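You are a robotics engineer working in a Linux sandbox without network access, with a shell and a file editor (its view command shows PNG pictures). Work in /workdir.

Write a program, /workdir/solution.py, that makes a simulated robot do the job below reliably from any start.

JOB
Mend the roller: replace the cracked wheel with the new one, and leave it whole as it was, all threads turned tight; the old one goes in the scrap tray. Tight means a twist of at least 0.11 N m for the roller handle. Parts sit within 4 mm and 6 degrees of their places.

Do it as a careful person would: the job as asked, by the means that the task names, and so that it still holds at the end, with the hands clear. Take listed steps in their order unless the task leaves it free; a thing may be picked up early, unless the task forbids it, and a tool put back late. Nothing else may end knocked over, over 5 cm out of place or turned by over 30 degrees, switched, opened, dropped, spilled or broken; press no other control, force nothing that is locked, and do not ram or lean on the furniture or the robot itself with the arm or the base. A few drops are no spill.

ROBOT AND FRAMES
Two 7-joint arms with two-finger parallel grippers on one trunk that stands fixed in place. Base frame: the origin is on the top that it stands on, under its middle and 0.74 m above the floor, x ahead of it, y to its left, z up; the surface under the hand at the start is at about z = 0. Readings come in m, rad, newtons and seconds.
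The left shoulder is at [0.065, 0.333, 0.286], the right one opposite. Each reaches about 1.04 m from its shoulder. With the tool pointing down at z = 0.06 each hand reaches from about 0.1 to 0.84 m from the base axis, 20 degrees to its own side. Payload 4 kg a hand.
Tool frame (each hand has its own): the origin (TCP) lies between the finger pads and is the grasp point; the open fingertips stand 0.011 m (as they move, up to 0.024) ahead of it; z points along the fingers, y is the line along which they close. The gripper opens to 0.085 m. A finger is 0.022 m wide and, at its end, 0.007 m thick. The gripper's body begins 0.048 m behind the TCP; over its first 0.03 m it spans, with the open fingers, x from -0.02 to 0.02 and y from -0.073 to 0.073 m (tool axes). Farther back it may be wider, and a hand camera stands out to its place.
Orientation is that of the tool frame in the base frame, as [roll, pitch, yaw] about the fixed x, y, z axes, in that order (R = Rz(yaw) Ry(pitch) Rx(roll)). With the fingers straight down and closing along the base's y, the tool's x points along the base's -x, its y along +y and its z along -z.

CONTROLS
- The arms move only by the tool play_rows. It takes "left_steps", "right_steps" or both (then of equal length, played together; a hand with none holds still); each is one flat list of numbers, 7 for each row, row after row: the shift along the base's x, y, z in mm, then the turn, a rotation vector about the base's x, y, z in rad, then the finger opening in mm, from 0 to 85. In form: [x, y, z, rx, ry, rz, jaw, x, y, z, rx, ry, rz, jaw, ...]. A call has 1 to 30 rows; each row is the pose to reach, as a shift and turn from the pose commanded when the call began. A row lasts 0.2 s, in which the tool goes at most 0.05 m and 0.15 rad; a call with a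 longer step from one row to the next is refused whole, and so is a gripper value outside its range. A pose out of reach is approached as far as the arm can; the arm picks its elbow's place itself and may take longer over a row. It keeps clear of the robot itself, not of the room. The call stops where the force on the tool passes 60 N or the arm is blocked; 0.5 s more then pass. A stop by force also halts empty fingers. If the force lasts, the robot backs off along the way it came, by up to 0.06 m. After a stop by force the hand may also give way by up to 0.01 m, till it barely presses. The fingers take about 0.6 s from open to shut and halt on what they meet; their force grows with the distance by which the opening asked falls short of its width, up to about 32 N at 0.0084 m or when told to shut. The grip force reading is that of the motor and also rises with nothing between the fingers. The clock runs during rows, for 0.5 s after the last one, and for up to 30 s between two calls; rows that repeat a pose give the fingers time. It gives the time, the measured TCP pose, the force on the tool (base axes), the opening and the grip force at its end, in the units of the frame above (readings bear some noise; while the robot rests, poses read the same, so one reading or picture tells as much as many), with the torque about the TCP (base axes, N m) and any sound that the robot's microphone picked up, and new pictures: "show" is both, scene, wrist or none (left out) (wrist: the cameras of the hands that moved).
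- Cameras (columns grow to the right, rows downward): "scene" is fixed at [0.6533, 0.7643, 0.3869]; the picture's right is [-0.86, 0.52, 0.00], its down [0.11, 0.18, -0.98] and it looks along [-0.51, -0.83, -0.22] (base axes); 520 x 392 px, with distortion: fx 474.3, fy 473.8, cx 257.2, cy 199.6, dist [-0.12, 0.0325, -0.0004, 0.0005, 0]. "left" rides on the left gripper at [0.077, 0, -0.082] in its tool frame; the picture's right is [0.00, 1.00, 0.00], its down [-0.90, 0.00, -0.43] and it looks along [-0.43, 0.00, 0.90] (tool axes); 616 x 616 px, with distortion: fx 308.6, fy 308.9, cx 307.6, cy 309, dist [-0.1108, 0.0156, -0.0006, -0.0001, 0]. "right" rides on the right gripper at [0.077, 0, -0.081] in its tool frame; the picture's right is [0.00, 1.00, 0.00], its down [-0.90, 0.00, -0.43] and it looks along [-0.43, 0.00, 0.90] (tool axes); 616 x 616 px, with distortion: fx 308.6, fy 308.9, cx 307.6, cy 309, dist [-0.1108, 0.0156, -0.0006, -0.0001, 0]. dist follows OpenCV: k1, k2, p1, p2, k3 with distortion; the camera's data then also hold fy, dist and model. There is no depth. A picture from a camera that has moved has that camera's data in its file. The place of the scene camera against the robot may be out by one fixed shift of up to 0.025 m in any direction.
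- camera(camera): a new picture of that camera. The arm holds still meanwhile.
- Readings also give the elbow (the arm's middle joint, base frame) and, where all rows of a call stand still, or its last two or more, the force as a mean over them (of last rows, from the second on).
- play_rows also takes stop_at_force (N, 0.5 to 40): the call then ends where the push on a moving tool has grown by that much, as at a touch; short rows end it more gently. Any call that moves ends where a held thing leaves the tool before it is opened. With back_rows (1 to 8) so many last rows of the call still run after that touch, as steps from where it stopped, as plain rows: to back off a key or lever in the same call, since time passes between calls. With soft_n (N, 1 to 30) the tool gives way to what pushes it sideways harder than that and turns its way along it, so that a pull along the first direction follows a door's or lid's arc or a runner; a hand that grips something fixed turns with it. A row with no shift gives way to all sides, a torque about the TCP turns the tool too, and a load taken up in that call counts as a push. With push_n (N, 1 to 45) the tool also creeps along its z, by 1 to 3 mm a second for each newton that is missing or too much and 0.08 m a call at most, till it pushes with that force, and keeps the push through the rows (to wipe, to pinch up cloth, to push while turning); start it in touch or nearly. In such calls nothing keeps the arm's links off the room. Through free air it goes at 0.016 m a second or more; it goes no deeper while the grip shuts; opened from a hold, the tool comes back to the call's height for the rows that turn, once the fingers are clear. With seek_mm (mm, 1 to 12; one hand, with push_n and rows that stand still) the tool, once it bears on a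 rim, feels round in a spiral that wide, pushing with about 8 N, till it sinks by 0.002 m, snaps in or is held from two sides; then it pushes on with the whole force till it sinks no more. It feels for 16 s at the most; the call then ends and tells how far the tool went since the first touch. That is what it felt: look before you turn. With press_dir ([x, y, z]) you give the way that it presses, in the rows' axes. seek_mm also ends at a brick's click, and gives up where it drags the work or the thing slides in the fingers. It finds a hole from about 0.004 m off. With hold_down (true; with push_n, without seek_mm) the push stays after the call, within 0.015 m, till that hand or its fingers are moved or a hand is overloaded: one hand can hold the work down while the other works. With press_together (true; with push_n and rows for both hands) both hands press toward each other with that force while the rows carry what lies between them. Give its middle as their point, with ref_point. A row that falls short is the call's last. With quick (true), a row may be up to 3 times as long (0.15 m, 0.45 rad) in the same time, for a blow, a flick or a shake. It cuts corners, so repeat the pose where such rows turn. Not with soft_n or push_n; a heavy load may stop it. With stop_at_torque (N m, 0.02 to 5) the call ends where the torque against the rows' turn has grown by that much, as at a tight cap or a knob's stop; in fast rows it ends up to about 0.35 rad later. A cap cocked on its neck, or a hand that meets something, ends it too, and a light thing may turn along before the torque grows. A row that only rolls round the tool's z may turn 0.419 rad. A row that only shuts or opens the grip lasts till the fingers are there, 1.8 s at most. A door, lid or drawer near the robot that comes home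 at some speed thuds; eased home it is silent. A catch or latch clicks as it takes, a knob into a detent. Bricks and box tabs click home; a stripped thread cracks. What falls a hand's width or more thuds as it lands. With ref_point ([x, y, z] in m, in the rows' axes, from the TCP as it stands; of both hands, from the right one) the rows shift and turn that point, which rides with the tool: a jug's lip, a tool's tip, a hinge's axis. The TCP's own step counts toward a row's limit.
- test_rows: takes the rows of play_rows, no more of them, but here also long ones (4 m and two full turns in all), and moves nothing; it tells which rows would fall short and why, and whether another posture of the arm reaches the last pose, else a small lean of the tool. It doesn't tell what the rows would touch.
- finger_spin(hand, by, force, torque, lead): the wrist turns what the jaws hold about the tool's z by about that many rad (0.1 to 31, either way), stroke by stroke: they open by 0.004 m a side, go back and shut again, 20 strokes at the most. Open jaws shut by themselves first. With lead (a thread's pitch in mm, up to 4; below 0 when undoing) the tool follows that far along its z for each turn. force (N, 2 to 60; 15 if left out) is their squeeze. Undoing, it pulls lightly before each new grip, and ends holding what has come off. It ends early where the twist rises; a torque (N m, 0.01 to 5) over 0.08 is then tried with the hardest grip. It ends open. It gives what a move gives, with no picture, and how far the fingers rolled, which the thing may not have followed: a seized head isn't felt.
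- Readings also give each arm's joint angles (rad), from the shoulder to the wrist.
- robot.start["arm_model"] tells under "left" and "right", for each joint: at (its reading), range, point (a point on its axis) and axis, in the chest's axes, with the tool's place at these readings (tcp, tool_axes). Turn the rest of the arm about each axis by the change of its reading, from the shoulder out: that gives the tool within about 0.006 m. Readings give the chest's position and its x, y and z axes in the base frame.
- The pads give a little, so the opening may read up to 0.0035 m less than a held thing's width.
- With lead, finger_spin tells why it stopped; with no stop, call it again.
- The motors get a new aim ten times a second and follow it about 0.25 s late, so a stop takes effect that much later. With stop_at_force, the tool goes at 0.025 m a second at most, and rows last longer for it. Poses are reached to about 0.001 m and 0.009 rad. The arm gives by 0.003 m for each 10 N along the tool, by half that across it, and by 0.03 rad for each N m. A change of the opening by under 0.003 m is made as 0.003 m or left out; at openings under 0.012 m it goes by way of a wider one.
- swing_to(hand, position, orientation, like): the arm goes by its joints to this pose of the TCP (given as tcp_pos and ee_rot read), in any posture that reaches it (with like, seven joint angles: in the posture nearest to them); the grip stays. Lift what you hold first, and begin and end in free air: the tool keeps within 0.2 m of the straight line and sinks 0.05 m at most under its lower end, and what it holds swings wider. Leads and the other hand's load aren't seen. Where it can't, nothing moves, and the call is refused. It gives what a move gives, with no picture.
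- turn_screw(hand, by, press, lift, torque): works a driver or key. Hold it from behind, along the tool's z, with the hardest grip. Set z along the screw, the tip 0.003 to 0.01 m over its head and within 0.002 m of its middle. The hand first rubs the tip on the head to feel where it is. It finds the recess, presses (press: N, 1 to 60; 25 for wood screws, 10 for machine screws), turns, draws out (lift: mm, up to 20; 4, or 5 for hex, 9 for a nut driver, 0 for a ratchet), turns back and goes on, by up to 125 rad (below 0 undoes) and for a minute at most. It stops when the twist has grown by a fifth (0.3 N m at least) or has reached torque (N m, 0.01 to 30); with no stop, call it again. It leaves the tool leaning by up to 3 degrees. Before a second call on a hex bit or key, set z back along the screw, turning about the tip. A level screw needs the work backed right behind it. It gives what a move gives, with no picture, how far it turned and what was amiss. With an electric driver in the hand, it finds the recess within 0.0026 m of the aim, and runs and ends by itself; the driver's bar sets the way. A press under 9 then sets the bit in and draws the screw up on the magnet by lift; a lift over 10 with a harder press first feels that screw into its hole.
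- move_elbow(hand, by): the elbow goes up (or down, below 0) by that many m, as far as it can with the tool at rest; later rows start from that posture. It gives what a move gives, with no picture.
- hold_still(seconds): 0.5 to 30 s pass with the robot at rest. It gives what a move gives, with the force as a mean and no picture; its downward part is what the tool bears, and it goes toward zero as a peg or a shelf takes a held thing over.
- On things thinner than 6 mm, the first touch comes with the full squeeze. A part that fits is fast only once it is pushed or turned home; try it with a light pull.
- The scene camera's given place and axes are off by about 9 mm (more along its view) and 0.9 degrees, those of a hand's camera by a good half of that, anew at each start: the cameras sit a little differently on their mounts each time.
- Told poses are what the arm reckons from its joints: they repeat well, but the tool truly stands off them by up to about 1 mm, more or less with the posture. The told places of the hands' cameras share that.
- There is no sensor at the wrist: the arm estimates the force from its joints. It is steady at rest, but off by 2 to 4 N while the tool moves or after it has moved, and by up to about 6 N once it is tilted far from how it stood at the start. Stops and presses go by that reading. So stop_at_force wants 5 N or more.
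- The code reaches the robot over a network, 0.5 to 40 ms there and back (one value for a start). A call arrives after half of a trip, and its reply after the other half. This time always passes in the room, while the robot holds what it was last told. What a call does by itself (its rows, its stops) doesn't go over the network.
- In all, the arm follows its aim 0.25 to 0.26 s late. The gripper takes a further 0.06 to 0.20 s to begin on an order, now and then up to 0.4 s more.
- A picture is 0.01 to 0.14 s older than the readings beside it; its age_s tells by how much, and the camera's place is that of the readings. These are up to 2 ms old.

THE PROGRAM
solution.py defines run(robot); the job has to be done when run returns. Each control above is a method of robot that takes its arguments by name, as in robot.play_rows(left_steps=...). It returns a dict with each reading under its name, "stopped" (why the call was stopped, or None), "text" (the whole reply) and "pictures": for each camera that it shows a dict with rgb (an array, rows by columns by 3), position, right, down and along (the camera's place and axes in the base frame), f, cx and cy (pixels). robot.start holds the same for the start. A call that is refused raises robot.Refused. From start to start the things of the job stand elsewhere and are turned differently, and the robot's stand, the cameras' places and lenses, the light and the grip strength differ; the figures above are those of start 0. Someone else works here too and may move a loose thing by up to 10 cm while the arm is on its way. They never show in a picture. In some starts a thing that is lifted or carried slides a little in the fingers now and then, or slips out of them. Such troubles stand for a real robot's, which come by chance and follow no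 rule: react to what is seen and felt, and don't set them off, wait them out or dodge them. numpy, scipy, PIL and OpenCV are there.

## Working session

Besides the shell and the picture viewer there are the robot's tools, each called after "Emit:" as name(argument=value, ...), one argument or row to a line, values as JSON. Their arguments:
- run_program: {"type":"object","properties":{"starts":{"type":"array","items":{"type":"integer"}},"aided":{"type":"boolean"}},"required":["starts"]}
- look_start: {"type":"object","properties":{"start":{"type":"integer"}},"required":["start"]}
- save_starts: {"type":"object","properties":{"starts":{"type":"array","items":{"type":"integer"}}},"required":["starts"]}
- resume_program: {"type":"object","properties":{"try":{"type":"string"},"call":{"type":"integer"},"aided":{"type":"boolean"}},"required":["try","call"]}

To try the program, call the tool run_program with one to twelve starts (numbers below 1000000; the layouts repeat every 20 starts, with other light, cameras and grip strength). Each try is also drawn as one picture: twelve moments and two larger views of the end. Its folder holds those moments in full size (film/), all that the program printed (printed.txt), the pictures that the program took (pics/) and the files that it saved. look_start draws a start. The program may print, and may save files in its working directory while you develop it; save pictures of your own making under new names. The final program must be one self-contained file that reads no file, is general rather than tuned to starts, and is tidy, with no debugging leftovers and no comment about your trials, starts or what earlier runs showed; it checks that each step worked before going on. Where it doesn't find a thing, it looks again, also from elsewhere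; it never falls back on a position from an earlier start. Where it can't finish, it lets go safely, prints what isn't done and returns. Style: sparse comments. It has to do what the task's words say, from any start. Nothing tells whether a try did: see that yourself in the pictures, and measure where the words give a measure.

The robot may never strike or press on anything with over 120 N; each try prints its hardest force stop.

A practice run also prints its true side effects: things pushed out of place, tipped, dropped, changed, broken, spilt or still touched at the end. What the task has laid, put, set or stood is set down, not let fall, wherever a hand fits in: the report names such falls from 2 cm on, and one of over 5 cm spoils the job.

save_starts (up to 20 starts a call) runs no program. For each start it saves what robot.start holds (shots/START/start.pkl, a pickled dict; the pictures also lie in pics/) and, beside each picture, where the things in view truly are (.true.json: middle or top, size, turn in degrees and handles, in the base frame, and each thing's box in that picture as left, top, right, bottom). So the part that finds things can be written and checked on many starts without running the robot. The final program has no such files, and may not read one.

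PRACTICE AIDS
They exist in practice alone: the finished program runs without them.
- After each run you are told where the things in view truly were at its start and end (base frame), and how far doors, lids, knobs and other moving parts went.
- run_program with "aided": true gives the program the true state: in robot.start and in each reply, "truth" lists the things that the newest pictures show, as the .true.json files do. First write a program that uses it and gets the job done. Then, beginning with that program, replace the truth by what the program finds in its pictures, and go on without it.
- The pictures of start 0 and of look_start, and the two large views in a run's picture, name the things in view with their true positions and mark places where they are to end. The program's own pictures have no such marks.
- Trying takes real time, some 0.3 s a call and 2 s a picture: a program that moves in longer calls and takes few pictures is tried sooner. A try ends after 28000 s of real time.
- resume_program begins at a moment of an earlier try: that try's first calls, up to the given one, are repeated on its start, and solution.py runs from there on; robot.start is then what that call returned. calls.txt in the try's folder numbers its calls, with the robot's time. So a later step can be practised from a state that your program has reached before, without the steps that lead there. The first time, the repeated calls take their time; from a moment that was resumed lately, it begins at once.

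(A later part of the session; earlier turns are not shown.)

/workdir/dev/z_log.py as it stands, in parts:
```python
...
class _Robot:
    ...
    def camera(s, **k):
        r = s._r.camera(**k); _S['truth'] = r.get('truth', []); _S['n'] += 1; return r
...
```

Emit:
run_program(
  starts=[0,6,15,17,16,10],
  aided=true,
)

```text
start 0: the program ran to its end; ended at 676 s after 460 calls; force stops 0; side effects: none; picture: runs/010_start0/film.png
truly, at the start (base frame, m): wheel middle [0.2, 0.052, 0.09], turned 180.0 degrees; spacer middle [0.2, 0.052, 0.102], turned 180.0 degrees; wheel middle [0.2, 0.052, 0.114], turned 180.0 degrees; spacer middle [0.2, 0.052, 0.126], turned 180.0 degrees; wheel middle [0.293, -0.047, 0.006], turned 76.0 degrees; spacer middle [0.2, 0.052, 0.149], turned 180.0 degrees; wheel middle [0.2, 0.052, 0.161], turned 180.0 degrees; spacer middle [0.2, 0.052, 0.173], turned 180.0 degrees; wheel middle [0.2, 0.052, 0.185], turned 180.0 degrees; roller handle middle [0.2, 0.052, 0.229], turned 180.0 degrees; cracked wheel middle [0.2, 0.052, 0.138], turned 180.0 degrees; scrap tray top [0.42, 0.032, 0.004], turned 180.0 degrees; dough roller axle middle [0.2, 0.052, 0.107], turned 180.0 degrees; scrap tray middle [0.42, 0.032, 0.013], turned 180.0 degrees
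truly, at the end (base frame, m): wheel middle [0.2, 0.052, 0.09], turned 180.0 degrees; spacer middle [0.2, 0.052, 0.102], turned 180.0 degrees; wheel middle [0.2, 0.052, 0.114], turned 180.0 degrees; spacer middle [0.2, 0.052, 0.126], turned 180.0 degrees; wheel middle [0.2, 0.052, 0.138], turned 72.0 degrees; spacer middle [0.2, 0.052, 0.149], turned -154.0 degrees; wheel middle [0.2, 0.052, 0.161], turned -144.0 degrees; spacer middle [0.2, 0.052, 0.173], turned -180.0 degrees; wheel middle [0.2, 0.052, 0.185], turned -180.0 degrees; roller handle middle [0.2, 0.052, 0.229], turned 176.0 degrees; cracked wheel middle [0.42, 0.036, 0.01], turned -126.0 degrees; scrap tray top [0.42, 0.032, 0.004], turned 180.0 degrees
[198.8, 52.3, 184.9] yaw -0.2 tilt 0.2 q=0.76 | T wheel [200.0, 52.0, 185.0] 0 0
 488.4   reach r 20 c=0.09 [198.9, 52.0, 282.9] [-0.5, -0.5, 107.8] q=[1.2, 0.3, 0.0, 1.6, 0.0, 1.2, 0.7]
 492.1   let go [198.9, 53.0, 255.6] [-0.2, -0.7, 107.3]
 494.6   reach r 36 c=0.35 [199.1, 52.1, 299.4] [-0.0, 0.2, 100.1] q=[1.3, 0.2, 0.1, 1.6, -0.0, 1.3, 0.5]
 498.6   reach r 36 c=0.46 [199.4, 52.1, 300.6] [0.4, 0.1, 19.9] q=[1.4, 0.2, 0.3, 1.6, -0.1, 1.3, -0.8]
 499.3   fit axle handle 2 [198.9, 51.7, 234.3] yaw 0.7 tilt 0.0 q=0.92 | T roller  [200.0, 52.0, 234.0] -4 0
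 504.3   reach r 20 c=0.32 [198.3, 51.3, 289.8] [-0.1, -0.5, 161.6] q=[1.1, 0.3, -0.1, 1.6, 0.0, 1.3, 1.6]
 505.1   fit axle handle 1 [199.0, 51.9, 234.8] yaw 1.0 tilt 0.3 q=0.93 | T roller  [200.0, 52.0, 234.0] -4 0
 506.4   reach r 20 c=0.12 [199.4, 52.3, 291.5] [0.1, 0.1, 162.1] q=[1.1, 0.3, -0.1, 1.6, 0.0, 1.3, 1.6]
 562.7   ! r  ['fingers rolled: 12.601'] [198.9, 52.0, 253.1] [1.2, -0.3, -19.9] o=38.5 f [4.1, -0.1, 1.3]
 571.5   reach r 20 c=0.38 [198.3, 51.5, 290.2] [-0.2, -0.3, 162.1] q=[1.0, 0.3, -0.2, 1.6, 0.1, 1.3, 1.5]
 572.2   fit axle handle 1 [199.1, 52.0, 232.3] yaw 0.7 tilt 0.3 q=0.89 | T roller  [200.0, 52.0, 232.0] -5 0
 573.6   reach r 20 c=0.12 [199.3, 52.7, 288.9] [0.3, -0.1, 162.0] q=[1.0, 0.3, -0.2, 1.6, 0.1, 1.3, 1.5]
 637.2   ! r the twist at the wrist rose to the torque asked for ['fingers rolled: 11.903'] [200.4, 51.9, 249.3] [-0.1, -1.1, 19.1] o=38.5 f [0.8, -0.3, 2.2]
 644.3   reach r 20 c=0.32 [198.6, 51.1, 288.3] [-0.1, -0.0, 162.1] q=[1.1, 0.3, -0.2, 1.6, 0.0, 1.3, 1.6]
 645.0   fit axle handle 1 [198.9, 52.0, 229.7] yaw 1.2 tilt 0.3 q=0.91 | T roller  [200.0, 52.0, 229.0] -4 0
 646.4   reach r 20 c=0.12 [199.3, 52.3, 285.8] [-0.1, -0.0, 162.0] q=[1.1, 0.3, -0.2, 1.6, 0.0, 1.3, 1.6]
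 661.6   ! r the twist at the wrist rose to the torque asked for ['fingers rolled: 0.035'] [198.7, 52.3, 250.3] [0.0, -0.1, 153.0] o=38.5 f [2.7, 0.7, -0.2]
 665.9   reach r 36 c=0.34 [199.6, 52.7, 300.1] [0.1, -0.1, 120.1] q=[1.2, 0.3, -0.1, 1.6, 0.0, 1.3, 0.9]
 669.9   reach r 36 c=0.39 [198.7, 52.2, 299.4] [0.1, -0.0, 40.1] q=[1.3, 0.2, 0.1, 1.6, -0.0, 1.3, -0.5]
 670.6   fit axle handle 2 [199.0, 52.3, 229.5] yaw 1.1 tilt 0.1 q=0.98 | T roller  [200.0, 52.0, 229.0] -4 0
The roller is mended and the cracked wheel lies in the scrap tray.
 670.6 WITHDRAW []
 676.4   reach r 114 c=0.78 [477.3, -407.7, 420.5] [-0.2, 0.3, 127.4] q=[0.1, 0.3, 0.5, 1.2, -0.1, 1.7, 2.5]
END sim 676 cpu 23 pics 54

start 6: the program ran to its end; ended at 311 s after 224 calls; force stops 0; side effects: none; picture: runs/010_start6/film.png
truly, at the start (base frame, m): wheel middle [0.5, -0.052, 0.09], turned 0.0 degrees; wheel middle [0.5, -0.052, 0.114], turned 0.0 degrees; wheel middle [0.732, -0.018, 0.006], turned 19.0 degrees; wheel middle [0.5, -0.052, 0.161], turned 0.0 degrees; wheel middle [0.5, -0.052, 0.185], turned 0.0 degrees; roller handle middle [0.5, -0.052, 0.229], turned 0.0 degrees; cracked wheel middle [0.5, -0.052, 0.138], turned 0.0 degrees; scrap tray top [0.28, -0.032, 0.004], turned 0.0 degrees; dough roller axle middle [0.5, -0.052, 0.107], turned 0.0 degrees; scrap tray middle [0.28, -0.032, 0.013], turned 0.0 degrees
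truly, at the end (base frame, m): wheel middle [0.5, -0.052, 0.09], turned 0.0 degrees; spacer middle [0.5, -0.052, 0.102], turned 0.0 degrees; wheel middle [0.5, -0.052, 0.114], turned 0.0 degrees; spacer middle [0.5, -0.052, 0.126], turned 0.0 degrees; wheel middle [0.732, -0.018, 0.006], turned 19.0 degrees; spacer middle [0.488, -0.274, 0.006], turned -11.0 degrees; wheel middle [0.44, 0.109, 0.006], turned 0.0 degrees; spacer middle [0.423, -0.194, 0.006], turned 19.0 degrees; wheel middle [0.646, -0.114, 0.006], turned 6.0 degrees; roller handle middle [0.567, -0.193, 0.035], turned 2.0 degrees; cracked wheel middle [0.284, -0.027, 0.01], turned 23.0 degrees; scrap tray top [0.28, -0.032, 0.004], turned 0.0 degrees
r 10 c=0.90 [499.7, -52.5, 246.6] [0.2, -0.3, 0.6] q=[0.5, 0.6, -0.1, 1.3, 0.1, 1.3, -0.6]
 231.2   grip 54.0 [500.1, -52.1, 172.5] [-0.2, 0.1, 0.5]
 234.5 SET_DOWN ['right']
 237.1   reach r 1008 c=0.72 [440.2, 109.8, 249.7] [0.2, -0.7, 0.1] q=[0.8, 0.7, -0.1, 1.0, 0.1, 1.4, -0.9]
 244.3   let go [439.9, 109.6, 20.4] [0.1, -0.8, 0.0]
 246.1 PARK ['spacer']
 249.0   reach r 20 c=0.84 [500.2, -52.9, 247.4] [-0.1, 0.1, -18.1] q=[0.5, 0.5, -0.1, 1.3, 0.0, 1.3, -0.9]
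 249.7   fit axle spacer 1 [500.1, -52.2, 149.5] yaw 0.2 tilt 0.2 q=0.84 | T spacer [500.0, -51.0, 150.0] 0 0
 251.1   reach r 20 c=0.81 [500.1, -52.6, 246.4] [-0.2, 0.2, -18.0] q=[0.5, 0.6, -0.1, 1.3, 0.0, 1.3, -0.9]
 257.4   grip 24.0 [499.4, -51.2, 169.6] [0.2, -0.0, -18.1]
 261.1 SET_DOWN ['right']
 264.4   reach r 1008 c=1.04 [487.8, -273.7, 250.2] [-0.4, 0.4, -29.9] q=[0.2, 0.3, 0.1, 1.6, -0.0, 1.2, -0.6]
 270.8   let go [487.4, -273.9, 26.5] [0.0, 0.3, -29.7]
 272.3 SCRAP ['cracked wheel']
 276.0   reach r 10 c=1.02 [495.6, -55.9, 246.9] [0.1, 31.7, 35.6] q=[0.3, 0.3, -0.3, 2.0, 0.1, 0.4, -0.0]
 276.7   fit axle cracked wheel 1 [500.1, -52.1, 137.5] yaw 0.2 tilt 0.2 q=0.68 | T cracked [500.0, -52.0, 138.0] 0 0
 278.2   reach r 10 c=0.93 [495.1, -55.6, 246.5] [0.2, 31.8, 36.4] q=[0.2, 0.3, -0.3, 2.0, 0.1, 0.4, 0.0]
 284.1   grip 54.0 [495.7, -55.0, 147.2] [-0.1, 32.1, 36.2]
 288.4 DROP_OFF ['right']
 291.3   reach r 192 c=0.04 [235.8, -56.9, 280.6] [-0.1, 15.0, 29.9] q=[0.6, -0.1, -0.5, 2.0, 0.1, 0.9, -0.6]
 292.0   tray 1 ([284.0, -26.0], 0)
 295.1   reach r 540 c=1.90 [283.9, -25.5, 249.8] [-0.1, -0.2, 59.9] q=[0.5, 0.3, -0.5, 1.8, 0.1, 1.1, -0.0]
 295.8   tray 1 ([282.0, -20.0], 0)
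 301.4   ! r stopped in row 9 (right hand): the force on the tool changed by as much as was asked; the commanded pose now lies on the row's line, as far along as the tool got [] [284.5, -24.4, 31.2] [-0.2, 0.2, 60.3] o=54.0 f [0.3, -0.7, 2.2]
 303.2   let go [284.7, -25.6, 30.0] [0.1, -0.2, 59.8]
 305.6   fit rest cracked wheel 1 [284.5, -26.8, 9.9] yaw -12.5 tilt 0.8 q=0.75 | T cracked [284.0, -27.0, 10.0] -13 0
 305.6 MOUNT ['new wheel']
 305.6   reach r 50 NONE
 311.4   reach r 114 c=1.01 [300.5, -423.6, 420.5] [-0.1, 0.1, 117.3] q=[0.1, -0.2, 0.4, 1.6, 0.1, 1.7, 2.3]
 311.4   reach l 50 NONE
Stopped: the new wheel is out of reach. Not done: put on the new wheel; put on the spacer; put on the wheel; put on the spacer; put on the wheel; screw the handle on tight.
 311.4 WITHDRAW []
END sim 311 cpu 18 pics 25

start 15: the program ran to its end; ended at 57 s after 38 calls; force stops 0; side effects: none; picture: runs/010_start15/film.png
truly, at the start (base frame, m): wheel middle [0.198, 0.3, 0.09], turned -90.0 degrees; wheel middle [0.198, 0.3, 0.114], turned -90.0 degrees; wheel middle [0.318, 0.268, 0.006], turned 131.0 degrees; wheel middle [0.198, 0.3, 0.161], turned -90.0 degrees; wheel middle [0.198, 0.3, 0.185], turned -90.0 degrees; roller handle middle [0.198, 0.3, 0.229], turned -90.0 degrees; cracked wheel middle [0.198, 0.3, 0.138], turned -90.0 degrees; scrap tray top [0.218, 0.52, 0.004], turned -90.0 degrees; dough roller axle middle [0.198, 0.3, 0.107], turned -90.0 degrees
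truly, at the end (base frame, m): wheel middle [0.198, 0.3, 0.09], turned -90.0 degrees; wheel middle [0.198, 0.3, 0.114], turned -90.0 degrees; wheel middle [0.318, 0.268, 0.006], turned 131.0 degrees; wheel middle [0.198, 0.3, 0.161], turned -90.0 degrees; wheel middle [0.198, 0.3, 0.185], turned -90.0 degrees; roller handle middle [0.198, 0.3, 0.229], turned -90.0 degrees; cracked wheel middle [0.198, 0.3, 0.138], turned -90.0 degrees; scrap tray top [0.218, 0.52, 0.004], turned -90.0 degrees
   4.2   reach l 114 c=1.11 [129.5, 748.2, 420.8] [-0.2, 0.1, 217.5] q=[-1.1, 0.3, 0.4, 1.2, -0.1, 1.7, -2.3]
  12.7   reach r 168 c=1.03 [173.7, 257.0, 361.0] [0.1, 14.9, 59.8] q=[1.3, 0.5, -0.3, 1.0, 0.3, 1.4, -0.5]
  13.4 MEASURE_ROLLER ['']
  15.9   reach r 54 c=0.30 [193.2, 304.5, 330.2] [-0.1, 30.1, 93.7] q=[1.0, 0.5, -0.5, 1.3, 0.1, 0.9, 0.2]
  20.4   reach r 54 c=0.58 [186.6, 274.8, 306.2] [-0.2, -0.1, -1.6] q=[1.3, 0.8, -0.1, 0.6, 0.0, 1.7, -1.4]
  27.2   reach r 54 c=0.84 [187.3, 274.5, 304.6] [0.2, -0.0, 158.6] q=[1.2, 0.8, -0.4, 0.6, 0.3, 1.7, 1.3]
  30.3   reach r 27 c=0.81 [197.9, 300.9, 271.9] [-0.0, 15.3, 118.3] q=[1.1, 0.7, -0.4, 1.0, 0.1, 1.3, 0.7]
  34.8   reach r 27 c=0.49 [198.1, 301.5, 270.2] [0.1, 25.2, 38.5] q=[1.6, 0.6, 0.1, 1.2, 0.3, 1.0, -0.9]
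  39.3   reach r 27 c=0.96 [197.0, 300.9, 280.6] [0.0, -0.1, -51.6] q=[1.4, 0.9, 0.2, 0.5, -0.2, 1.7, -2.2]
  40.0   roller True right [197.2, 300.8, 229.1] [5.66, 0.32, -2.46, -0.42, 0.25, -1.04] q=0.89
  40.0   stack yaw 17.9 cracked 0.138 q=0.70
  40.0   tray 9 ([222.0, 520.0], 90)
  40.0 SEARCH ['new wheel', '']
  40.0   fit rest new wheel 1 [318.3, 269.3, 6.0] yaw -13.2 tilt 0.2 q=0.92 | T wheel [318.0, 268.0, 6.0] -13 0
  50.4   reach r 186 c=0.15 [273.3, 242.3, 320.4] [-0.2, 15.0, 30.1] q=[1.3, 0.6, -0.0, 1.0, 0.2, 1.3, -0.8]
  51.1   fit rest new wheel 2 [318.3, 269.3, 5.9] yaw -13.1 tilt 0.2 q=0.92 | T wheel [318.0, 268.0, 6.0] -13 0
  51.1 PARK ['handle']
  51.1   reach r 20 NONE
Stopped: the handle is out of reach. Not done: take off the handle; take off the wheel; take off the spacer; take off the wheel; take off the spacer; put the cracked wheel in the tray; put on the new wheel; put on the spacer; put on the wheel; put on the spacer; put on the wheel; screw the handle on tight.
  51.1 WITHDRAW []
  56.6   reach r 114 c=0.77 [482.1, -335.0, 420.4] [-0.2, -0.3, 137.7] q=[-0.1, 0.3, -0.1, 1.2, 0.0, 1.7, 2.4]
END sim 57 cpu 9 pics 8

start 17: the program ran to its end; ended at 734 s after 510 calls; force stops 0; side effects: none; picture: runs/010_start17/film.png
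truly, at the start (base frame, m): wheel middle [0.198, -0.05, 0.09], turned -90.0 degrees; wheel middle [0.198, -0.05, 0.114], turned -90.0 degrees; wheel middle [0.081, -0.083, 0.006], turned 43.0 degrees; spacer middle [0.198, -0.05, 0.149], turned -90.0 degrees; wheel middle [0.198, -0.05, 0.161], turned -90.0 degrees; spacer middle [0.198, -0.05, 0.173], turned -90.0 degrees; wheel middle [0.198, -0.05, 0.185], turned -90.0 degrees; roller handle middle [0.198, -0.05, 0.229], turned -90.0 degrees; cracked wheel middle [0.198, -0.05, 0.138], turned -90.0 degrees; scrap tray top [0.218, 0.17, 0.004], turned -90.0 degrees; dough roller axle middle [0.198, -0.05, 0.107], turned -90.0 degrees; leaflet middle [0.513, -0.376, 0.133], turned -101.0 degrees; scrap tray middle [0.218, 0.17, 0.013], turned -90.0 degrees
truly, at the end (base frame, m): wheel middle [0.198, -0.05, 0.09], turned -90.0 degrees; wheel middle [0.198, -0.05, 0.114], turned -90.0 degrees; wheel middle [0.198, -0.05, 0.138], turned 18.0 degrees; wheel middle [0.198, -0.05, 0.161], turned -54.0 degrees; spacer middle [0.198, -0.05, 0.173], turned -81.0 degrees; wheel middle [0.198, -0.05, 0.185], turned -88.0 degrees; roller handle middle [0.198, -0.05, 0.229], turned -73.0 degrees; cracked wheel middle [0.229, 0.168, 0.01], turned 173.0 degrees; scrap tray top [0.218, 0.17, 0.004], turned -90.0 degrees
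lt 0.1 q=1.00 | T roller  [198.0, -50.0, 234.0] -2 0
 547.0   reach l 20 c=0.11 [198.1, -50.5, 291.1] [-0.3, -0.0, 18.4] q=[1.1, 0.3, -0.2, 1.6, 0.1, 1.3, -1.6]
 599.2   ! l  ['fingers rolled: 12.601'] [197.8, -49.1, 253.5] [-0.0, -0.8, -164.4] o=38.7 f [-0.2, -0.8, -0.2]
 605.3   straightened [ 0.5  0.4 -1.   1.6  0.3  1.3  1.3] [ 1.1  0.2 -0.1  1.5  0.   1.4  1.6] [197.3, -49.0, 340.3] [-0.1, -0.9, -164.5]
 612.1   reach l 20 c=0.36 [198.3, -51.2, 290.7] [0.1, -0.1, 17.9] q=[1.5, 0.3, 0.3, 1.6, -0.1, 1.3, -1.4]
 612.8   fit axle handle 1 [198.0, -50.6, 233.0] yaw -0.4 tilt 0.1 q=1.00 | T roller  [198.0, -50.0, 232.0] -3 0
 614.2   reach l 20 c=0.11 [196.9, -50.8, 289.1] [0.2, 0.2, 18.3] q=[1.5, 0.3, 0.3, 1.6, -0.1, 1.3, -1.5]
 667.7   ! l  ['fingers rolled: 12.601'] [198.3, -48.9, 252.3] [1.0, 0.2, -164.3] o=38.7 f [0.0, -1.1, 0.2]
 674.0   straightened [ 0.5  0.4 -1.   1.6  0.3  1.3  1.3] [ 1.1  0.2 -0.1  1.5  0.   1.4  1.6] [198.4, -48.4, 340.4] [1.3, -0.0, -164.4]
 680.9   reach l 20 c=0.36 [198.6, -51.1, 289.2] [-0.3, -0.0, 18.0] q=[1.5, 0.2, 0.3, 1.6, -0.1, 1.3, -1.4]
 681.6   fit axle handle 1 [197.9, -50.5, 230.4] yaw -0.3 tilt 0.1 q=1.00 | T roller  [198.0, -50.0, 229.0] -4 0
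 683.0   reach l 20 c=0.11 [197.8, -51.1, 285.4] [0.1, -0.1, 17.9] q=[1.5, 0.3, 0.3, 1.6, -0.1, 1.3, -1.4]
 699.2   ! l the twist at the wrist rose to the torque asked for ['fingers rolled: 0.367'] [196.9, -50.6, 251.0] [0.2, 0.5, -7.1] o=38.5 f [-0.5, -0.7, 0.2]
 703.2   reach l 20 c=0.14 [198.0, -50.3, 286.7] [0.2, -0.1, 18.2] q=[1.4, 0.3, 0.3, 1.6, -0.1, 1.3, -1.5]
 703.9   fit axle handle 1 [197.7, -50.6, 230.0] yaw 1.3 tilt 0.1 q=1.00 | T roller  [198.0, -50.0, 229.0] 0 0
 705.2   reach l 20 c=0.11 [197.8, -50.6, 286.1] [-0.2, 0.1, 18.1] q=[1.4, 0.3, 0.3, 1.6, -0.1, 1.3, -1.5]
 720.9   ! l the twist at the wrist rose to the torque asked for ['fingers rolled: 0.192'] [197.9, -49.9, 250.8] [0.2, 0.1, -4.9] o=38.5 f [-1.0, -0.3, 1.8]
 724.8   reach l 36 c=0.31 [197.5, -50.5, 299.9] [0.1, 0.1, -19.8] q=[1.3, 0.2, 0.1, 1.6, -0.0, 1.3, -0.8]
 728.9   reach l 36 c=0.39 [197.8, -50.8, 299.9] [-0.2, -0.1, -100.1] q=[1.2, 0.2, -0.1, 1.6, 0.0, 1.3, 0.5]
 729.6   fit axle handle 2 [197.4, -50.7, 230.1] yaw 0.6 tilt 0.1 q=0.97 | T roller  [198.0, -50.0, 229.0] -1 0
The roller is mended and the cracked wheel lies in the scrap tray.
 729.6 WITHDRAW []
 734.4   reach l 114 c=0.70 [476.7, 407.9, 419.9] [0.1, 0.1, -127.6] q=[0.2, 0.3, 0.5, 1.2, -0.1, 1.7, 2.6]
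END sim 734 cpu 25 pics 58

start 16: the program ran to its end; ended at 410 s after 299 calls; force stops 0; side effects: none; picture: runs/010_start16/film.png
truly, at the start (base frame, m): wheel middle [0.198, 0.2, 0.09], turned -90.0 degrees; spacer middle [0.198, 0.2, 0.102], turned -90.0 degrees; wheel middle [0.198, 0.2, 0.114], turned -90.0 degrees; spacer middle [0.198, 0.2, 0.126], turned -90.0 degrees; wheel middle [0.306, 0.136, 0.006], turned -159.0 degrees; wheel middle [0.198, 0.2, 0.161], turned -90.0 degrees; wheel middle [0.198, 0.2, 0.185], turned -90.0 degrees; roller handle middle [0.198, 0.2, 0.229], turned -90.0 degrees; cracked wheel middle [0.198, 0.2, 0.138], turned -90.0 degrees; scrap tray top [0.218, 0.42, 0.004], turned -90.0 degrees; leaflet middle [0.566, -0.082, 0.133], turned -76.0 degrees; scrap tray middle [0.218, 0.42, 0.013], turned -90.0 degrees; dough roller axle middle [0.198, 0.2, 0.107], turned -90.0 degrees
truly, at the end (base frame, m): wheel middle [0.198, 0.2, 0.09], turned -89.0 degrees; spacer middle [0.198, 0.2, 0.102], turned -89.0 degrees; wheel middle [0.198, 0.2, 0.114], turned -89.0 degrees; spacer middle [0.198, 0.2, 0.126], turned -89.0 degrees; wheel middle [0.306, 0.136, 0.006], turned -159.0 degrees; wheel middle [0.36, -0.099, 0.006], turned -78.0 degrees; spacer middle [0.408, 0.206, 0.006], turned -79.0 degrees; wheel middle [0.28, -0.002, 0.006], turned -78.0 degrees; roller handle middle [0.169, 0.046, 0.035], turned 118.0 degrees; cracked wheel middle [0.184, -0.051, 0.006], turned 24.0 degrees; scrap tray top [0.218, 0.42, 0.004], turned -90.0 degrees; dough roller axle middle [0.198, 0.2, 0.107], turned -89.0 degrees; leaflet middle [0.566, -0.082, 0.133], turned -76.0 degrees
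2, 60.1]
 333.5   straightened [ 0.5  0.5 -0.8  2.2  0.6  0.7 -0.8] [ 0.7  0.  -0.4  1.7  0.   1.4 -0.1] [183.6, -49.5, 339.4] [0.1, -1.2, 60.2]
 336.2   reach r 50 c=0.00 [184.0, -49.8, 96.3] [-0.1, -0.1, 60.2] q=[0.9, 0.4, -0.4, 2.2, 0.3, 0.5, -0.4]
 336.9   fit rest cracked wheel 1 [184.6, -48.9, 5.6] yaw -11.8 tilt 0.9 q=0.84 | T cracked [184.0, -49.0, 6.0] -12 0
 338.7   reach r 50 c=0.00 [184.7, -48.5, 96.4] [0.3, -0.1, 60.1] q=[0.8, 0.4, -0.4, 2.2, 0.3, 0.5, -0.4]
 344.7   grip 54.3 [184.9, -48.6, 21.9] [-0.1, -0.0, 60.2]
 345.8 DROP_OFF ['right']
 345.8 SET_DOWN ['right', 'left']
 348.9   reach r 1008 c=1.44 [184.6, -49.4, 248.9] [0.2, -0.6, 60.2] q=[0.7, 0.1, -0.5, 2.0, 0.0, 1.1, -0.2]
 355.8   let go [184.6, -49.1, 21.9] [0.3, -1.0, 59.6]
 358.9   reach r 50 c=0.00 [184.3, -49.6, 96.4] [-0.1, -0.1, 59.7] q=[0.9, 0.4, -0.4, 2.2, 0.3, 0.5, -0.4]
 359.6   fit rest cracked wheel 1 [184.4, -49.3, 5.6] yaw -12.1 tilt 0.9 q=0.85 | T cracked [184.0, -50.0, 6.0] -12 0
 361.5   reach r 50 c=0.00 [184.4, -49.5, 96.5] [-0.1, -0.0, 59.7] q=[0.9, 0.4, -0.4, 2.2, 0.3, 0.5, -0.4]
 368.1   grip 54.3 [184.9, -49.0, 21.3] [0.4, 0.3, 60.2]
 369.2 DROP_OFF ['right']
 369.2 SET_DOWN ['right', 'left']
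 372.3   reach r 1008 c=1.45 [184.0, -48.7, 250.2] [-0.0, -0.5, 59.7] q=[0.7, 0.1, -0.5, 2.0, 0.1, 1.1, -0.2]
 378.2   ! r stopped in row 9 (right hand): the force on the tool changed by as much as was asked; the commanded pose now lies on the row's line, as far along as the tool got [] [184.9, -49.0, 21.7] [0.2, -0.6, 60.2] o=54.3 f [-1.3, -0.5, 0.2]
 380.1   let go [184.9, -48.9, 21.7] [-0.3, -0.5, 59.7]
 383.2   reach r 50 c=0.00 [184.2, -49.3, 96.4] [0.3, -0.1, 59.7] q=[0.8, 0.4, -0.4, 2.2, 0.3, 0.5, -0.4]
 383.9   fit rest cracked wheel 1 [183.8, -49.9, 5.6] yaw -12.5 tilt 1.0 q=0.85 | T cracked [184.0, -50.0, 6.0] -13 0
 385.7   reach r 50 c=0.00 [183.9, -50.3, 96.5] [-0.2, -0.0, 59.2] q=[0.8, 0.4, -0.4, 2.2, 0.3, 0.5, -0.4]
 392.2   grip 54.3 [184.1, -50.7, 21.8] [0.0, 0.1, 59.2]
 393.4 DROP_OFF ['right']
 393.4 SET_DOWN ['right', 'left']
 396.4   reach r 1008 c=1.45 [183.8, -49.4, 249.0] [0.0, -1.0, 60.2] q=[0.7, 0.1, -0.5, 2.0, 0.1, 1.1, -0.2]
 404.8   let go [183.1, -51.8, 21.6] [0.1, -0.7, 59.8]
Stopped: the cracked wheel or the tray is out of reach. Not done: put the cracked wheel in the tray; put on the new wheel; put on the spacer; put on the wheel; put on the spacer; put on the wheel; screw the handle on tight.
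 406.5 WITHDRAW []
END sim 410 cpu 20 pics 31

start 10: the program ran to its end; ended at 704 s after 472 calls; force stops 0; side effects: none; picture: runs/010_start10/film.png
truly, at the start (base frame, m): wheel middle [0.198, -0.05, 0.09], turned -90.0 degrees; wheel middle [0.198, -0.05, 0.114], turned -90.0 degrees; wheel middle [0.238, -0.186, 0.006], turned 159.0 degrees; wheel middle [0.198, -0.05, 0.161], turned -90.0 degrees; spacer middle [0.198, -0.05, 0.173], turned -90.0 degrees; wheel middle [0.198, -0.05, 0.185], turned -90.0 degrees; roller handle middle [0.198, -0.05, 0.229], turned -90.0 degrees; cracked wheel middle [0.198, -0.05, 0.138], turned -90.0 degrees; scrap tray top [0.218, 0.17, 0.004], turned -90.0 degrees; leaflet middle [0.559, -0.273, 0.133], turned -100.0 degrees; dough roller axle middle [0.198, -0.05, 0.107], turned -90.0 degrees
truly, at the end (base frame, m): wheel middle [0.198, -0.05, 0.09], turned -90.0 degrees; wheel middle [0.198, -0.05, 0.114], turned -90.0 degrees; wheel middle [0.198, -0.05, 0.138], turned -162.0 degrees; spacer middle [0.198, -0.05, 0.149], turned -162.0 degrees; wheel middle [0.199, -0.05, 0.161], turned -126.0 degrees; spacer middle [0.198, -0.05, 0.173], turned -92.0 degrees; wheel middle [0.198, -0.05, 0.185], turned -90.0 degrees; roller handle middle [0.198, -0.05, 0.229], turned 109.0 degrees; cracked wheel middle [0.224, 0.168, 0.01], turned 174.0 degrees; scrap tray top [0.218, 0.17, 0.004], turned -90.0 degrees
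6 [199.1, -49.9, 289.8] [0.1, -0.0, 18.0] q=[1.8, 0.3, 0.8, 1.6, -0.2, 1.3, -1.3]
 517.4   fit axle handle 1 [198.4, -49.9, 233.1] yaw -1.9 tilt 0.8 q=0.95 | T roller  [198.0, -50.0, 234.0] 3 0
 518.8   reach l 20 c=0.11 [198.1, -50.1, 289.0] [0.1, -0.0, 18.0] q=[1.8, 0.3, 0.8, 1.6, -0.2, 1.3, -1.3]
 571.8   ! l  ['fingers rolled: 12.601'] [198.4, -48.3, 251.6] [-0.4, 0.3, -164.1] o=38.9 f [-1.8, -1.1, 2.2]
 580.9   reach l 20 c=0.36 [198.7, -49.8, 289.2] [0.0, -0.1, 18.0] q=[1.2, 0.3, -0.1, 1.6, 0.0, 1.3, -1.6]
 581.6   fit axle handle 1 [198.0, -49.6, 230.5] yaw -0.7 tilt 0.6 q=0.95 | T roller  [198.0, -50.0, 232.0] 2 0
 583.1   reach l 20 c=0.11 [197.2, -49.4, 287.0] [0.0, -0.1, 17.9] q=[1.2, 0.3, -0.1, 1.6, 0.0, 1.3, -1.6]
 636.4   ! l  ['fingers rolled: 12.601'] [197.8, -49.2, 249.8] [0.2, -0.6, -163.6] o=38.9 f [-1.2, -0.5, 3.4]
 642.6   straightened [ 0.5  0.4 -1.   1.6  0.3  1.3  1.3] [ 1.1  0.2 -0.1  1.5  0.   1.4  1.6] [197.3, -49.5, 339.5] [0.0, -0.7, -163.5]
 649.5   reach l 20 c=0.36 [197.9, -49.7, 286.9] [0.1, 0.4, 17.8] q=[1.5, 0.3, 0.3, 1.6, -0.1, 1.3, -1.4]
 650.3   fit axle handle 1 [198.0, -49.5, 227.9] yaw 0.8 tilt 1.0 q=0.94 | T roller  [198.0, -50.0, 229.0] 1 0
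 651.7   reach l 20 c=0.11 [198.1, -49.9, 283.0] [-0.0, -0.1, 17.8] q=[1.5, 0.3, 0.3, 1.6, -0.1, 1.2, -1.4]
 667.4   ! l the twist at the wrist rose to the torque asked for ['fingers rolled: 0.192'] [198.1, -50.0, 249.2] [0.2, -0.2, -1.8] o=39.6 f [-0.5, -0.1, 0.9]
 671.5   reach l 20 c=0.14 [197.9, -49.1, 283.5] [0.2, -0.1, 17.9] q=[1.4, 0.3, 0.3, 1.6, -0.1, 1.3, -1.5]
 672.2   fit axle handle 1 [198.1, -50.1, 227.9] yaw 1.4 tilt 0.9 q=0.92 | T roller  [198.0, -50.0, 229.0] 2 0
 673.7   reach l 20 c=0.11 [198.7, -50.0, 283.2] [-0.1, 0.0, 18.2] q=[1.4, 0.3, 0.3, 1.6, -0.1, 1.2, -1.5]
 689.3   ! l the twist at the wrist rose to the torque asked for ['fingers rolled: 0.192'] [198.8, -49.2, 248.8] [0.1, -0.2, -1.0] o=39.6 f [-2.0, 0.6, 2.4]
 693.4   reach l 36 c=0.33 [197.8, -49.0, 299.9] [-0.0, -0.1, -20.2] q=[1.3, 0.2, 0.1, 1.6, -0.0, 1.3, -0.8]
 697.5   reach l 36 c=0.40 [199.3, -50.1, 299.6] [0.1, -0.0, -100.2] q=[1.2, 0.2, -0.1, 1.6, 0.0, 1.3, 0.5]
 698.3   fit axle handle 2 [199.1, -49.4, 229.5] yaw -1.3 tilt 0.5 q=0.89 | T roller  [198.0, -50.0, 229.0] 1 0
The roller is mended and the cracked wheel lies in the scrap tray.
 698.3 WITHDRAW []
 703.9   reach l 114 c=0.70 [475.7, 408.7, 420.1] [0.2, 0.3, -127.5] q=[0.2, 0.3, 0.6, 1.2, -0.2, 1.7, 2.6]
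END sim 704 cpu 24 pics 55
```

```bash
cd /workdir; grep -n finger_spin runs/010_start10/calls.txt; cat > solution.py <<'E'
import numpy as np
def state(robot, r, tag):
    t = robot.camera(camera='left')['truth']
    print(tag, 'yaw %.1f' % np.degrees(r['left_ee_rot'][2]), 'Tz', r['left_torque'], [(x['name'][:8], x['yaw']) for x in t if 'centre' in x and x['centre'][2] > 0.18])
def run(robot):
    state(robot, robot.start, 'start')
    r = robot.play_rows(left_steps=[0,0,0,0,0,0,0]*4); state(robot, r, 'grip')
    for k in range(16):
        a = 0.03 if k < 10 else 0.1
        r = robot.play_rows(left_steps=[0,0,0,0,0,a,0]*3); state(robot, r, 'undo')
E
```

```text
418:418 571.8 s finger_spin
431:431 636.4 s finger_spin
447:447 667.4 s finger_spin
459:459 689.3 s finger_spin
```

Emit:
resume_program(
  try="010_start10",
  call=459,
  aided=true,
)

```text
start 10: the program ran to its end; ended at 710 s after 35 calls; force stops 0; side effects: docker handle is still touched; picture: runs/011_start10/film.png
truly, at the start (base frame, m): wheel middle [0.198, -0.05, 0.09], turned -90.0 degrees; wheel middle [0.198, -0.05, 0.114], turned -90.0 degrees; wheel middle [0.238, -0.186, 0.006], turned 159.0 degrees; wheel middle [0.198, -0.05, 0.161], turned -90.0 degrees; spacer middle [0.198, -0.05, 0.173], turned -90.0 degrees; wheel middle [0.198, -0.05, 0.185], turned -90.0 degrees; roller handle middle [0.198, -0.05, 0.229], turned -90.0 degrees; cracked wheel middle [0.198, -0.05, 0.138], turned -90.0 degrees; scrap tray top [0.218, 0.17, 0.004], turned -90.0 degrees; leaflet middle [0.559, -0.273, 0.133], turned -100.0 degrees; dough roller axle middle [0.198, -0.05, 0.107], turned -90.0 degrees
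truly, at the end (base frame, m): wheel middle [0.198, -0.05, 0.09], turned -88.0 degrees; wheel middle [0.198, -0.05, 0.114], turned -88.0 degrees; wheel middle [0.198, -0.05, 0.138], turned -160.0 degrees; spacer middle [0.198, -0.05, 0.149], turned -160.0 degrees; wheel middle [0.198, -0.05, 0.161], turned -124.0 degrees; spacer middle [0.198, -0.05, 0.173], turned -90.0 degrees; wheel middle [0.198, -0.05, 0.185], turned -88.0 degrees; roller handle middle [0.198, -0.05, 0.229], turned 160.0 degrees; cracked wheel middle [0.224, 0.168, 0.01], turned 174.0 degrees; scrap tray top [0.218, 0.17, 0.004], turned -90.0 degrees; dough roller axle middle [0.198, -0.05, 0.107], turned -88.0 degrees; scrap tray middle [0.218, 0.17, 0.013], turned -90.0 degrees; leaflet middle [0.559, -0.273, 0.133], turned -100.0 degrees
start yaw -1.0 Tz [-0.03, -0.26, 0.08] [('wheel', -90.0), ('roller h', 109.0)]
grip yaw -1.0 Tz [-0.04, -0.25, 0.08] [('wheel', -90.0), ('roller h', 109.0)]
undo yaw 0.4 Tz [-0.04, -0.15, 0.08] [('wheel', -88.0), ('roller h', 111.0)]
undo yaw 1.7 Tz [-0.01, -0.17, -0.15] [('wheel', -88.0), ('roller h', 112.0)]
undo yaw 3.5 Tz [-0.04, -0.17, -0.16] [('wheel', -88.0), ('roller h', 114.0)]
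undo yaw 5.2 Tz [-0.04, -0.11, -0.19] [('wheel', -88.0), ('roller h', 116.0)]
undo yaw 6.9 Tz [-0.06, -0.19, -0.2] [('wheel', -88.0), ('roller h', 117.0)]
undo yaw 8.7 Tz [-0.08, -0.16, -0.11] [('wheel', -88.0), ('roller h', 119.0)]
undo yaw 10.6 Tz [-0.02, -0.06, -0.11] [('wheel', -88.0), ('roller h', 121.0)]
undo yaw 12.2 Tz [-0.05, 0.09, -0.1] [('wheel', -88.0), ('roller h', 123.0)]
undo yaw 14.2 Tz [0.1, 0.24, -0.13] [('wheel', -88.0), ('roller h', 124.0)]
undo yaw 15.6 Tz [0.01, 0.17, -0.11] [('wheel', -88.0), ('roller h', 126.0)]
undo yaw 21.6 Tz [0.17, 0.1, -0.06] [('wheel', -88.0), ('roller h', 132.0)]
undo yaw 27.1 Tz [0.02, -0.08, 0.0] [('wheel', -88.0), ('roller h', 137.0)]
undo yaw 33.2 Tz [0.06, 0.0, 0.01] [('wheel', -88.0), ('roller h', 143.0)]
undo yaw 39.0 Tz [0.1, 0.2, 0.02] [('wheel', -88.0), ('roller h', 149.0)]
undo yaw 44.5 Tz [0.1, 0.26, 0.04] [('wheel', -88.0), ('roller h', 155.0)]
undo yaw 50.2 Tz [-0.07, 0.26, 0.09] [('wheel', -88.0), ('roller h', 160.0)]
```

```bash
cd /workdir; grep -v "^ *[0-9.]* *reach" runs/010_start16/printed.txt | cut -c1-200 | sed -n 1,60p
```

```text
   8.3 MEASURE_ROLLER ['']
  33.9   roller True right [198.3, 200.4, 229.1] [0.01, 2.7, 9.09, -0.25, -0.23, 0.15] q=0.82
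  33.9   stack yaw 18.1 cracked 0.138 q=0.67
  33.9   tray 9 ([220.0, 420.0], 90)
  33.9 SEARCH ['new wheel', '']
  33.9   fit rest new wheel 1 [304.5, 136.1, 5.9] yaw -14.7 tilt 0.6 q=0.80 | T wheel [306.0, 136.0, 6.0] -15 0
  44.1   fit rest new wheel 2 [306.0, 136.9, 6.0] yaw -15.0 tilt 0.3 q=0.69 | T wheel [306.0, 136.0, 6.0] -15 0
  44.1 PARK ['handle']
  48.1   fit axle handle 1 [198.2, 200.4, 229.8] yaw -0.0 tilt 0.1 q=1.00 | T roller  [198.0, 200.0, 229.0] -18 0
  55.8   grip 26.0 [197.7, 199.9, 251.2] [0.3, 0.4, -18.0]
  64.9   grip 26.0 [198.1, 200.6, 252.3] [0.0, -0.1, -18.0]
  73.6   grip 26.0 [197.8, 200.0, 252.1] [0.4, -0.0, -18.3]
  83.8   grip 26.4 [197.9, 200.2, 252.6] [0.2, -0.1, -17.7]
  92.8   grip 25.6 [198.4, 199.6, 252.9] [-0.1, 0.3, -18.2]
 101.7   grip 26.0 [197.6, 200.6, 253.6] [0.3, -0.0, -18.0]
 110.8   grip 26.0 [197.4, 200.3, 255.3] [0.4, 0.3, -18.1]
 119.5   grip 26.4 [198.3, 199.8, 254.5] [0.4, -0.2, -18.0]
 128.2   grip 26.0 [199.0, 200.5, 255.9] [0.0, -0.2, -18.3]
 137.0   grip 26.0 [197.2, 200.2, 255.7] [0.2, -0.1, -18.1]
 137.7   fit axle wheel 1 [197.6, 200.1, 184.9] yaw -16.9 tilt 0.2 q=0.75 | T wheel [198.0, 200.0, 185.0] -17 0
 139.7   shift score 0.52 [0. 0.] [197.6, 200.1, 184.9] | T wheel [198.0, 200.0, 185.0] -17 0
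 139.7   shift score 0.18 [-1.35704519 -2.71409038] [197.6, 200.1, 196.3] | T wheel [198.0, 200.0, 185.0] -17 0
 142.0   in hand handle True [0.9, -0.5, 22.0] axis [-0.2, -0.1] yaw 0.2 q=0.74 | T roller  [199.0, 200.0, 270.0] -2 0 [198.8, 200.4, 269.7]
 142.0 SET_DOWN ['right']
 151.4   let go [167.3, 45.8, 56.8] [-0.5, -0.1, 30.1]
 153.2 PARK ['wheel']
 158.4   straightened [ 1.9  0.5  0.9  2.  -0.5  0.9 -0.2] [ 1.3  0.2 -0.   1.5  0.   1.4 -0.8] [168.1, 44.9, 340.4] [-0.4, -0.2, 30.1]
 162.1   fit axle wheel 1 [197.7, 200.0, 184.8] yaw -17.1 tilt 0.6 q=0.62 | T wheel [198.0, 200.0, 185.0] -17 0
 169.8   grip 54.0 [197.5, 200.0, 196.2] [-0.3, 0.3, 19.0]
 172.2 SET_DOWN ['right']
 182.3   let go [280.1, -1.7, 20.7] [-0.1, -0.3, 30.3]
 183.9 PARK ['spacer']
 188.0   fit axle spacer 1 [198.0, 200.9, 173.2] yaw 4.1 tilt 0.1 q=0.90 | T spacer [198.0, 200.0, 173.0] -17 0
 195.7   grip 22.8 [198.5, 201.2, 194.1] [0.0, 0.1, 18.0]
 198.6 SET_DOWN ['right']
 208.6   let go [408.4, 206.3, 25.9] [-0.0, -0.3, 29.8]
 210.3 PARK ['wheel']
 214.0   fit axle wheel 1 [198.0, 199.8, 161.3] yaw -17.1 tilt 0.4 q=0.65 | T wheel [198.0, 200.0, 162.0] -17 0
 222.0   grip 54.0 [197.3, 200.2, 172.1] [-0.0, 0.2, 18.9]
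 225.3 SET_DOWN ['right']
 235.8   let go [360.0, -98.0, 20.7] [-0.2, 0.1, 30.1]
 237.3 PARK ['spacer']
 241.8   fit axle spacer 1 [198.2, 200.1, 149.5] yaw -4.1 tilt 0.1 q=0.77 | T spacer [198.0, 200.0, 150.0] -17 0
 249.7   grip 22.8 [197.5, 200.3, 169.4] [-0.1, 0.3, 18.1]
 253.4 SET_DOWN ['right']
 263.2   let go [327.4, 252.4, 26.2] [-0.1, 0.2, 30.0]
 264.7 SCRAP ['cracked wheel']
 268.5   fit axle cracked wheel 1 [198.3, 200.4, 137.5] yaw -17.2 tilt 0.3 q=0.69 | T cracked [198.0, 200.0, 138.0] -17 0
 276.3   grip 54.0 [195.2, 195.5, 146.3] [0.2, 32.0, 54.7]
 280.6 DROP_OFF ['right']
 280.6 SET_DOWN ['right', 'left']
 292.1   let go [189.5, -53.2, 23.2] [0.2, 31.7, 149.8]
 299.9   straightened [-0.1  0.9 -1.2  2.2  0.5  0.7  1.3] [ 0.2  0.1 -0.4  1.8 -0.5  1.5  2. ] [189.7, -52.8, 339.9] [0.3, 31.6, 149.6]
 306.5   fit rest cracked wheel 1 [185.8, -45.3, 5.6] yaw 5.1 tilt 1.1 q=0.86 | T cracked [186.0, -45.0, 6.0] 5 0
 314.8   grip 54.3 [185.7, -45.4, 21.9] [0.2, -0.2, 41.2]
 316.0 DROP_OFF ['right']
 316.0 SET_DOWN ['right', 'left']
 326.2   let go [184.4, -49.2, 22.7] [-0.1, -1.2, 60.1]
 333.5   straightened [ 0.5  0.5 -0.8  2.2  0.6  0.7 -0.8] [ 0.7  0.  -0.4  1.7  0.   1.4 -0.1] [183.6, -49.5, 339.4] [0.1, -1.2, 60.2]
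 336.9   fit rest cracked wheel 1 [184.6, -48.9, 5.6] yaw -11.8 tilt 0.9 q=0.84 | T cracked [184.0, -49.0, 6.0] -12 0
```

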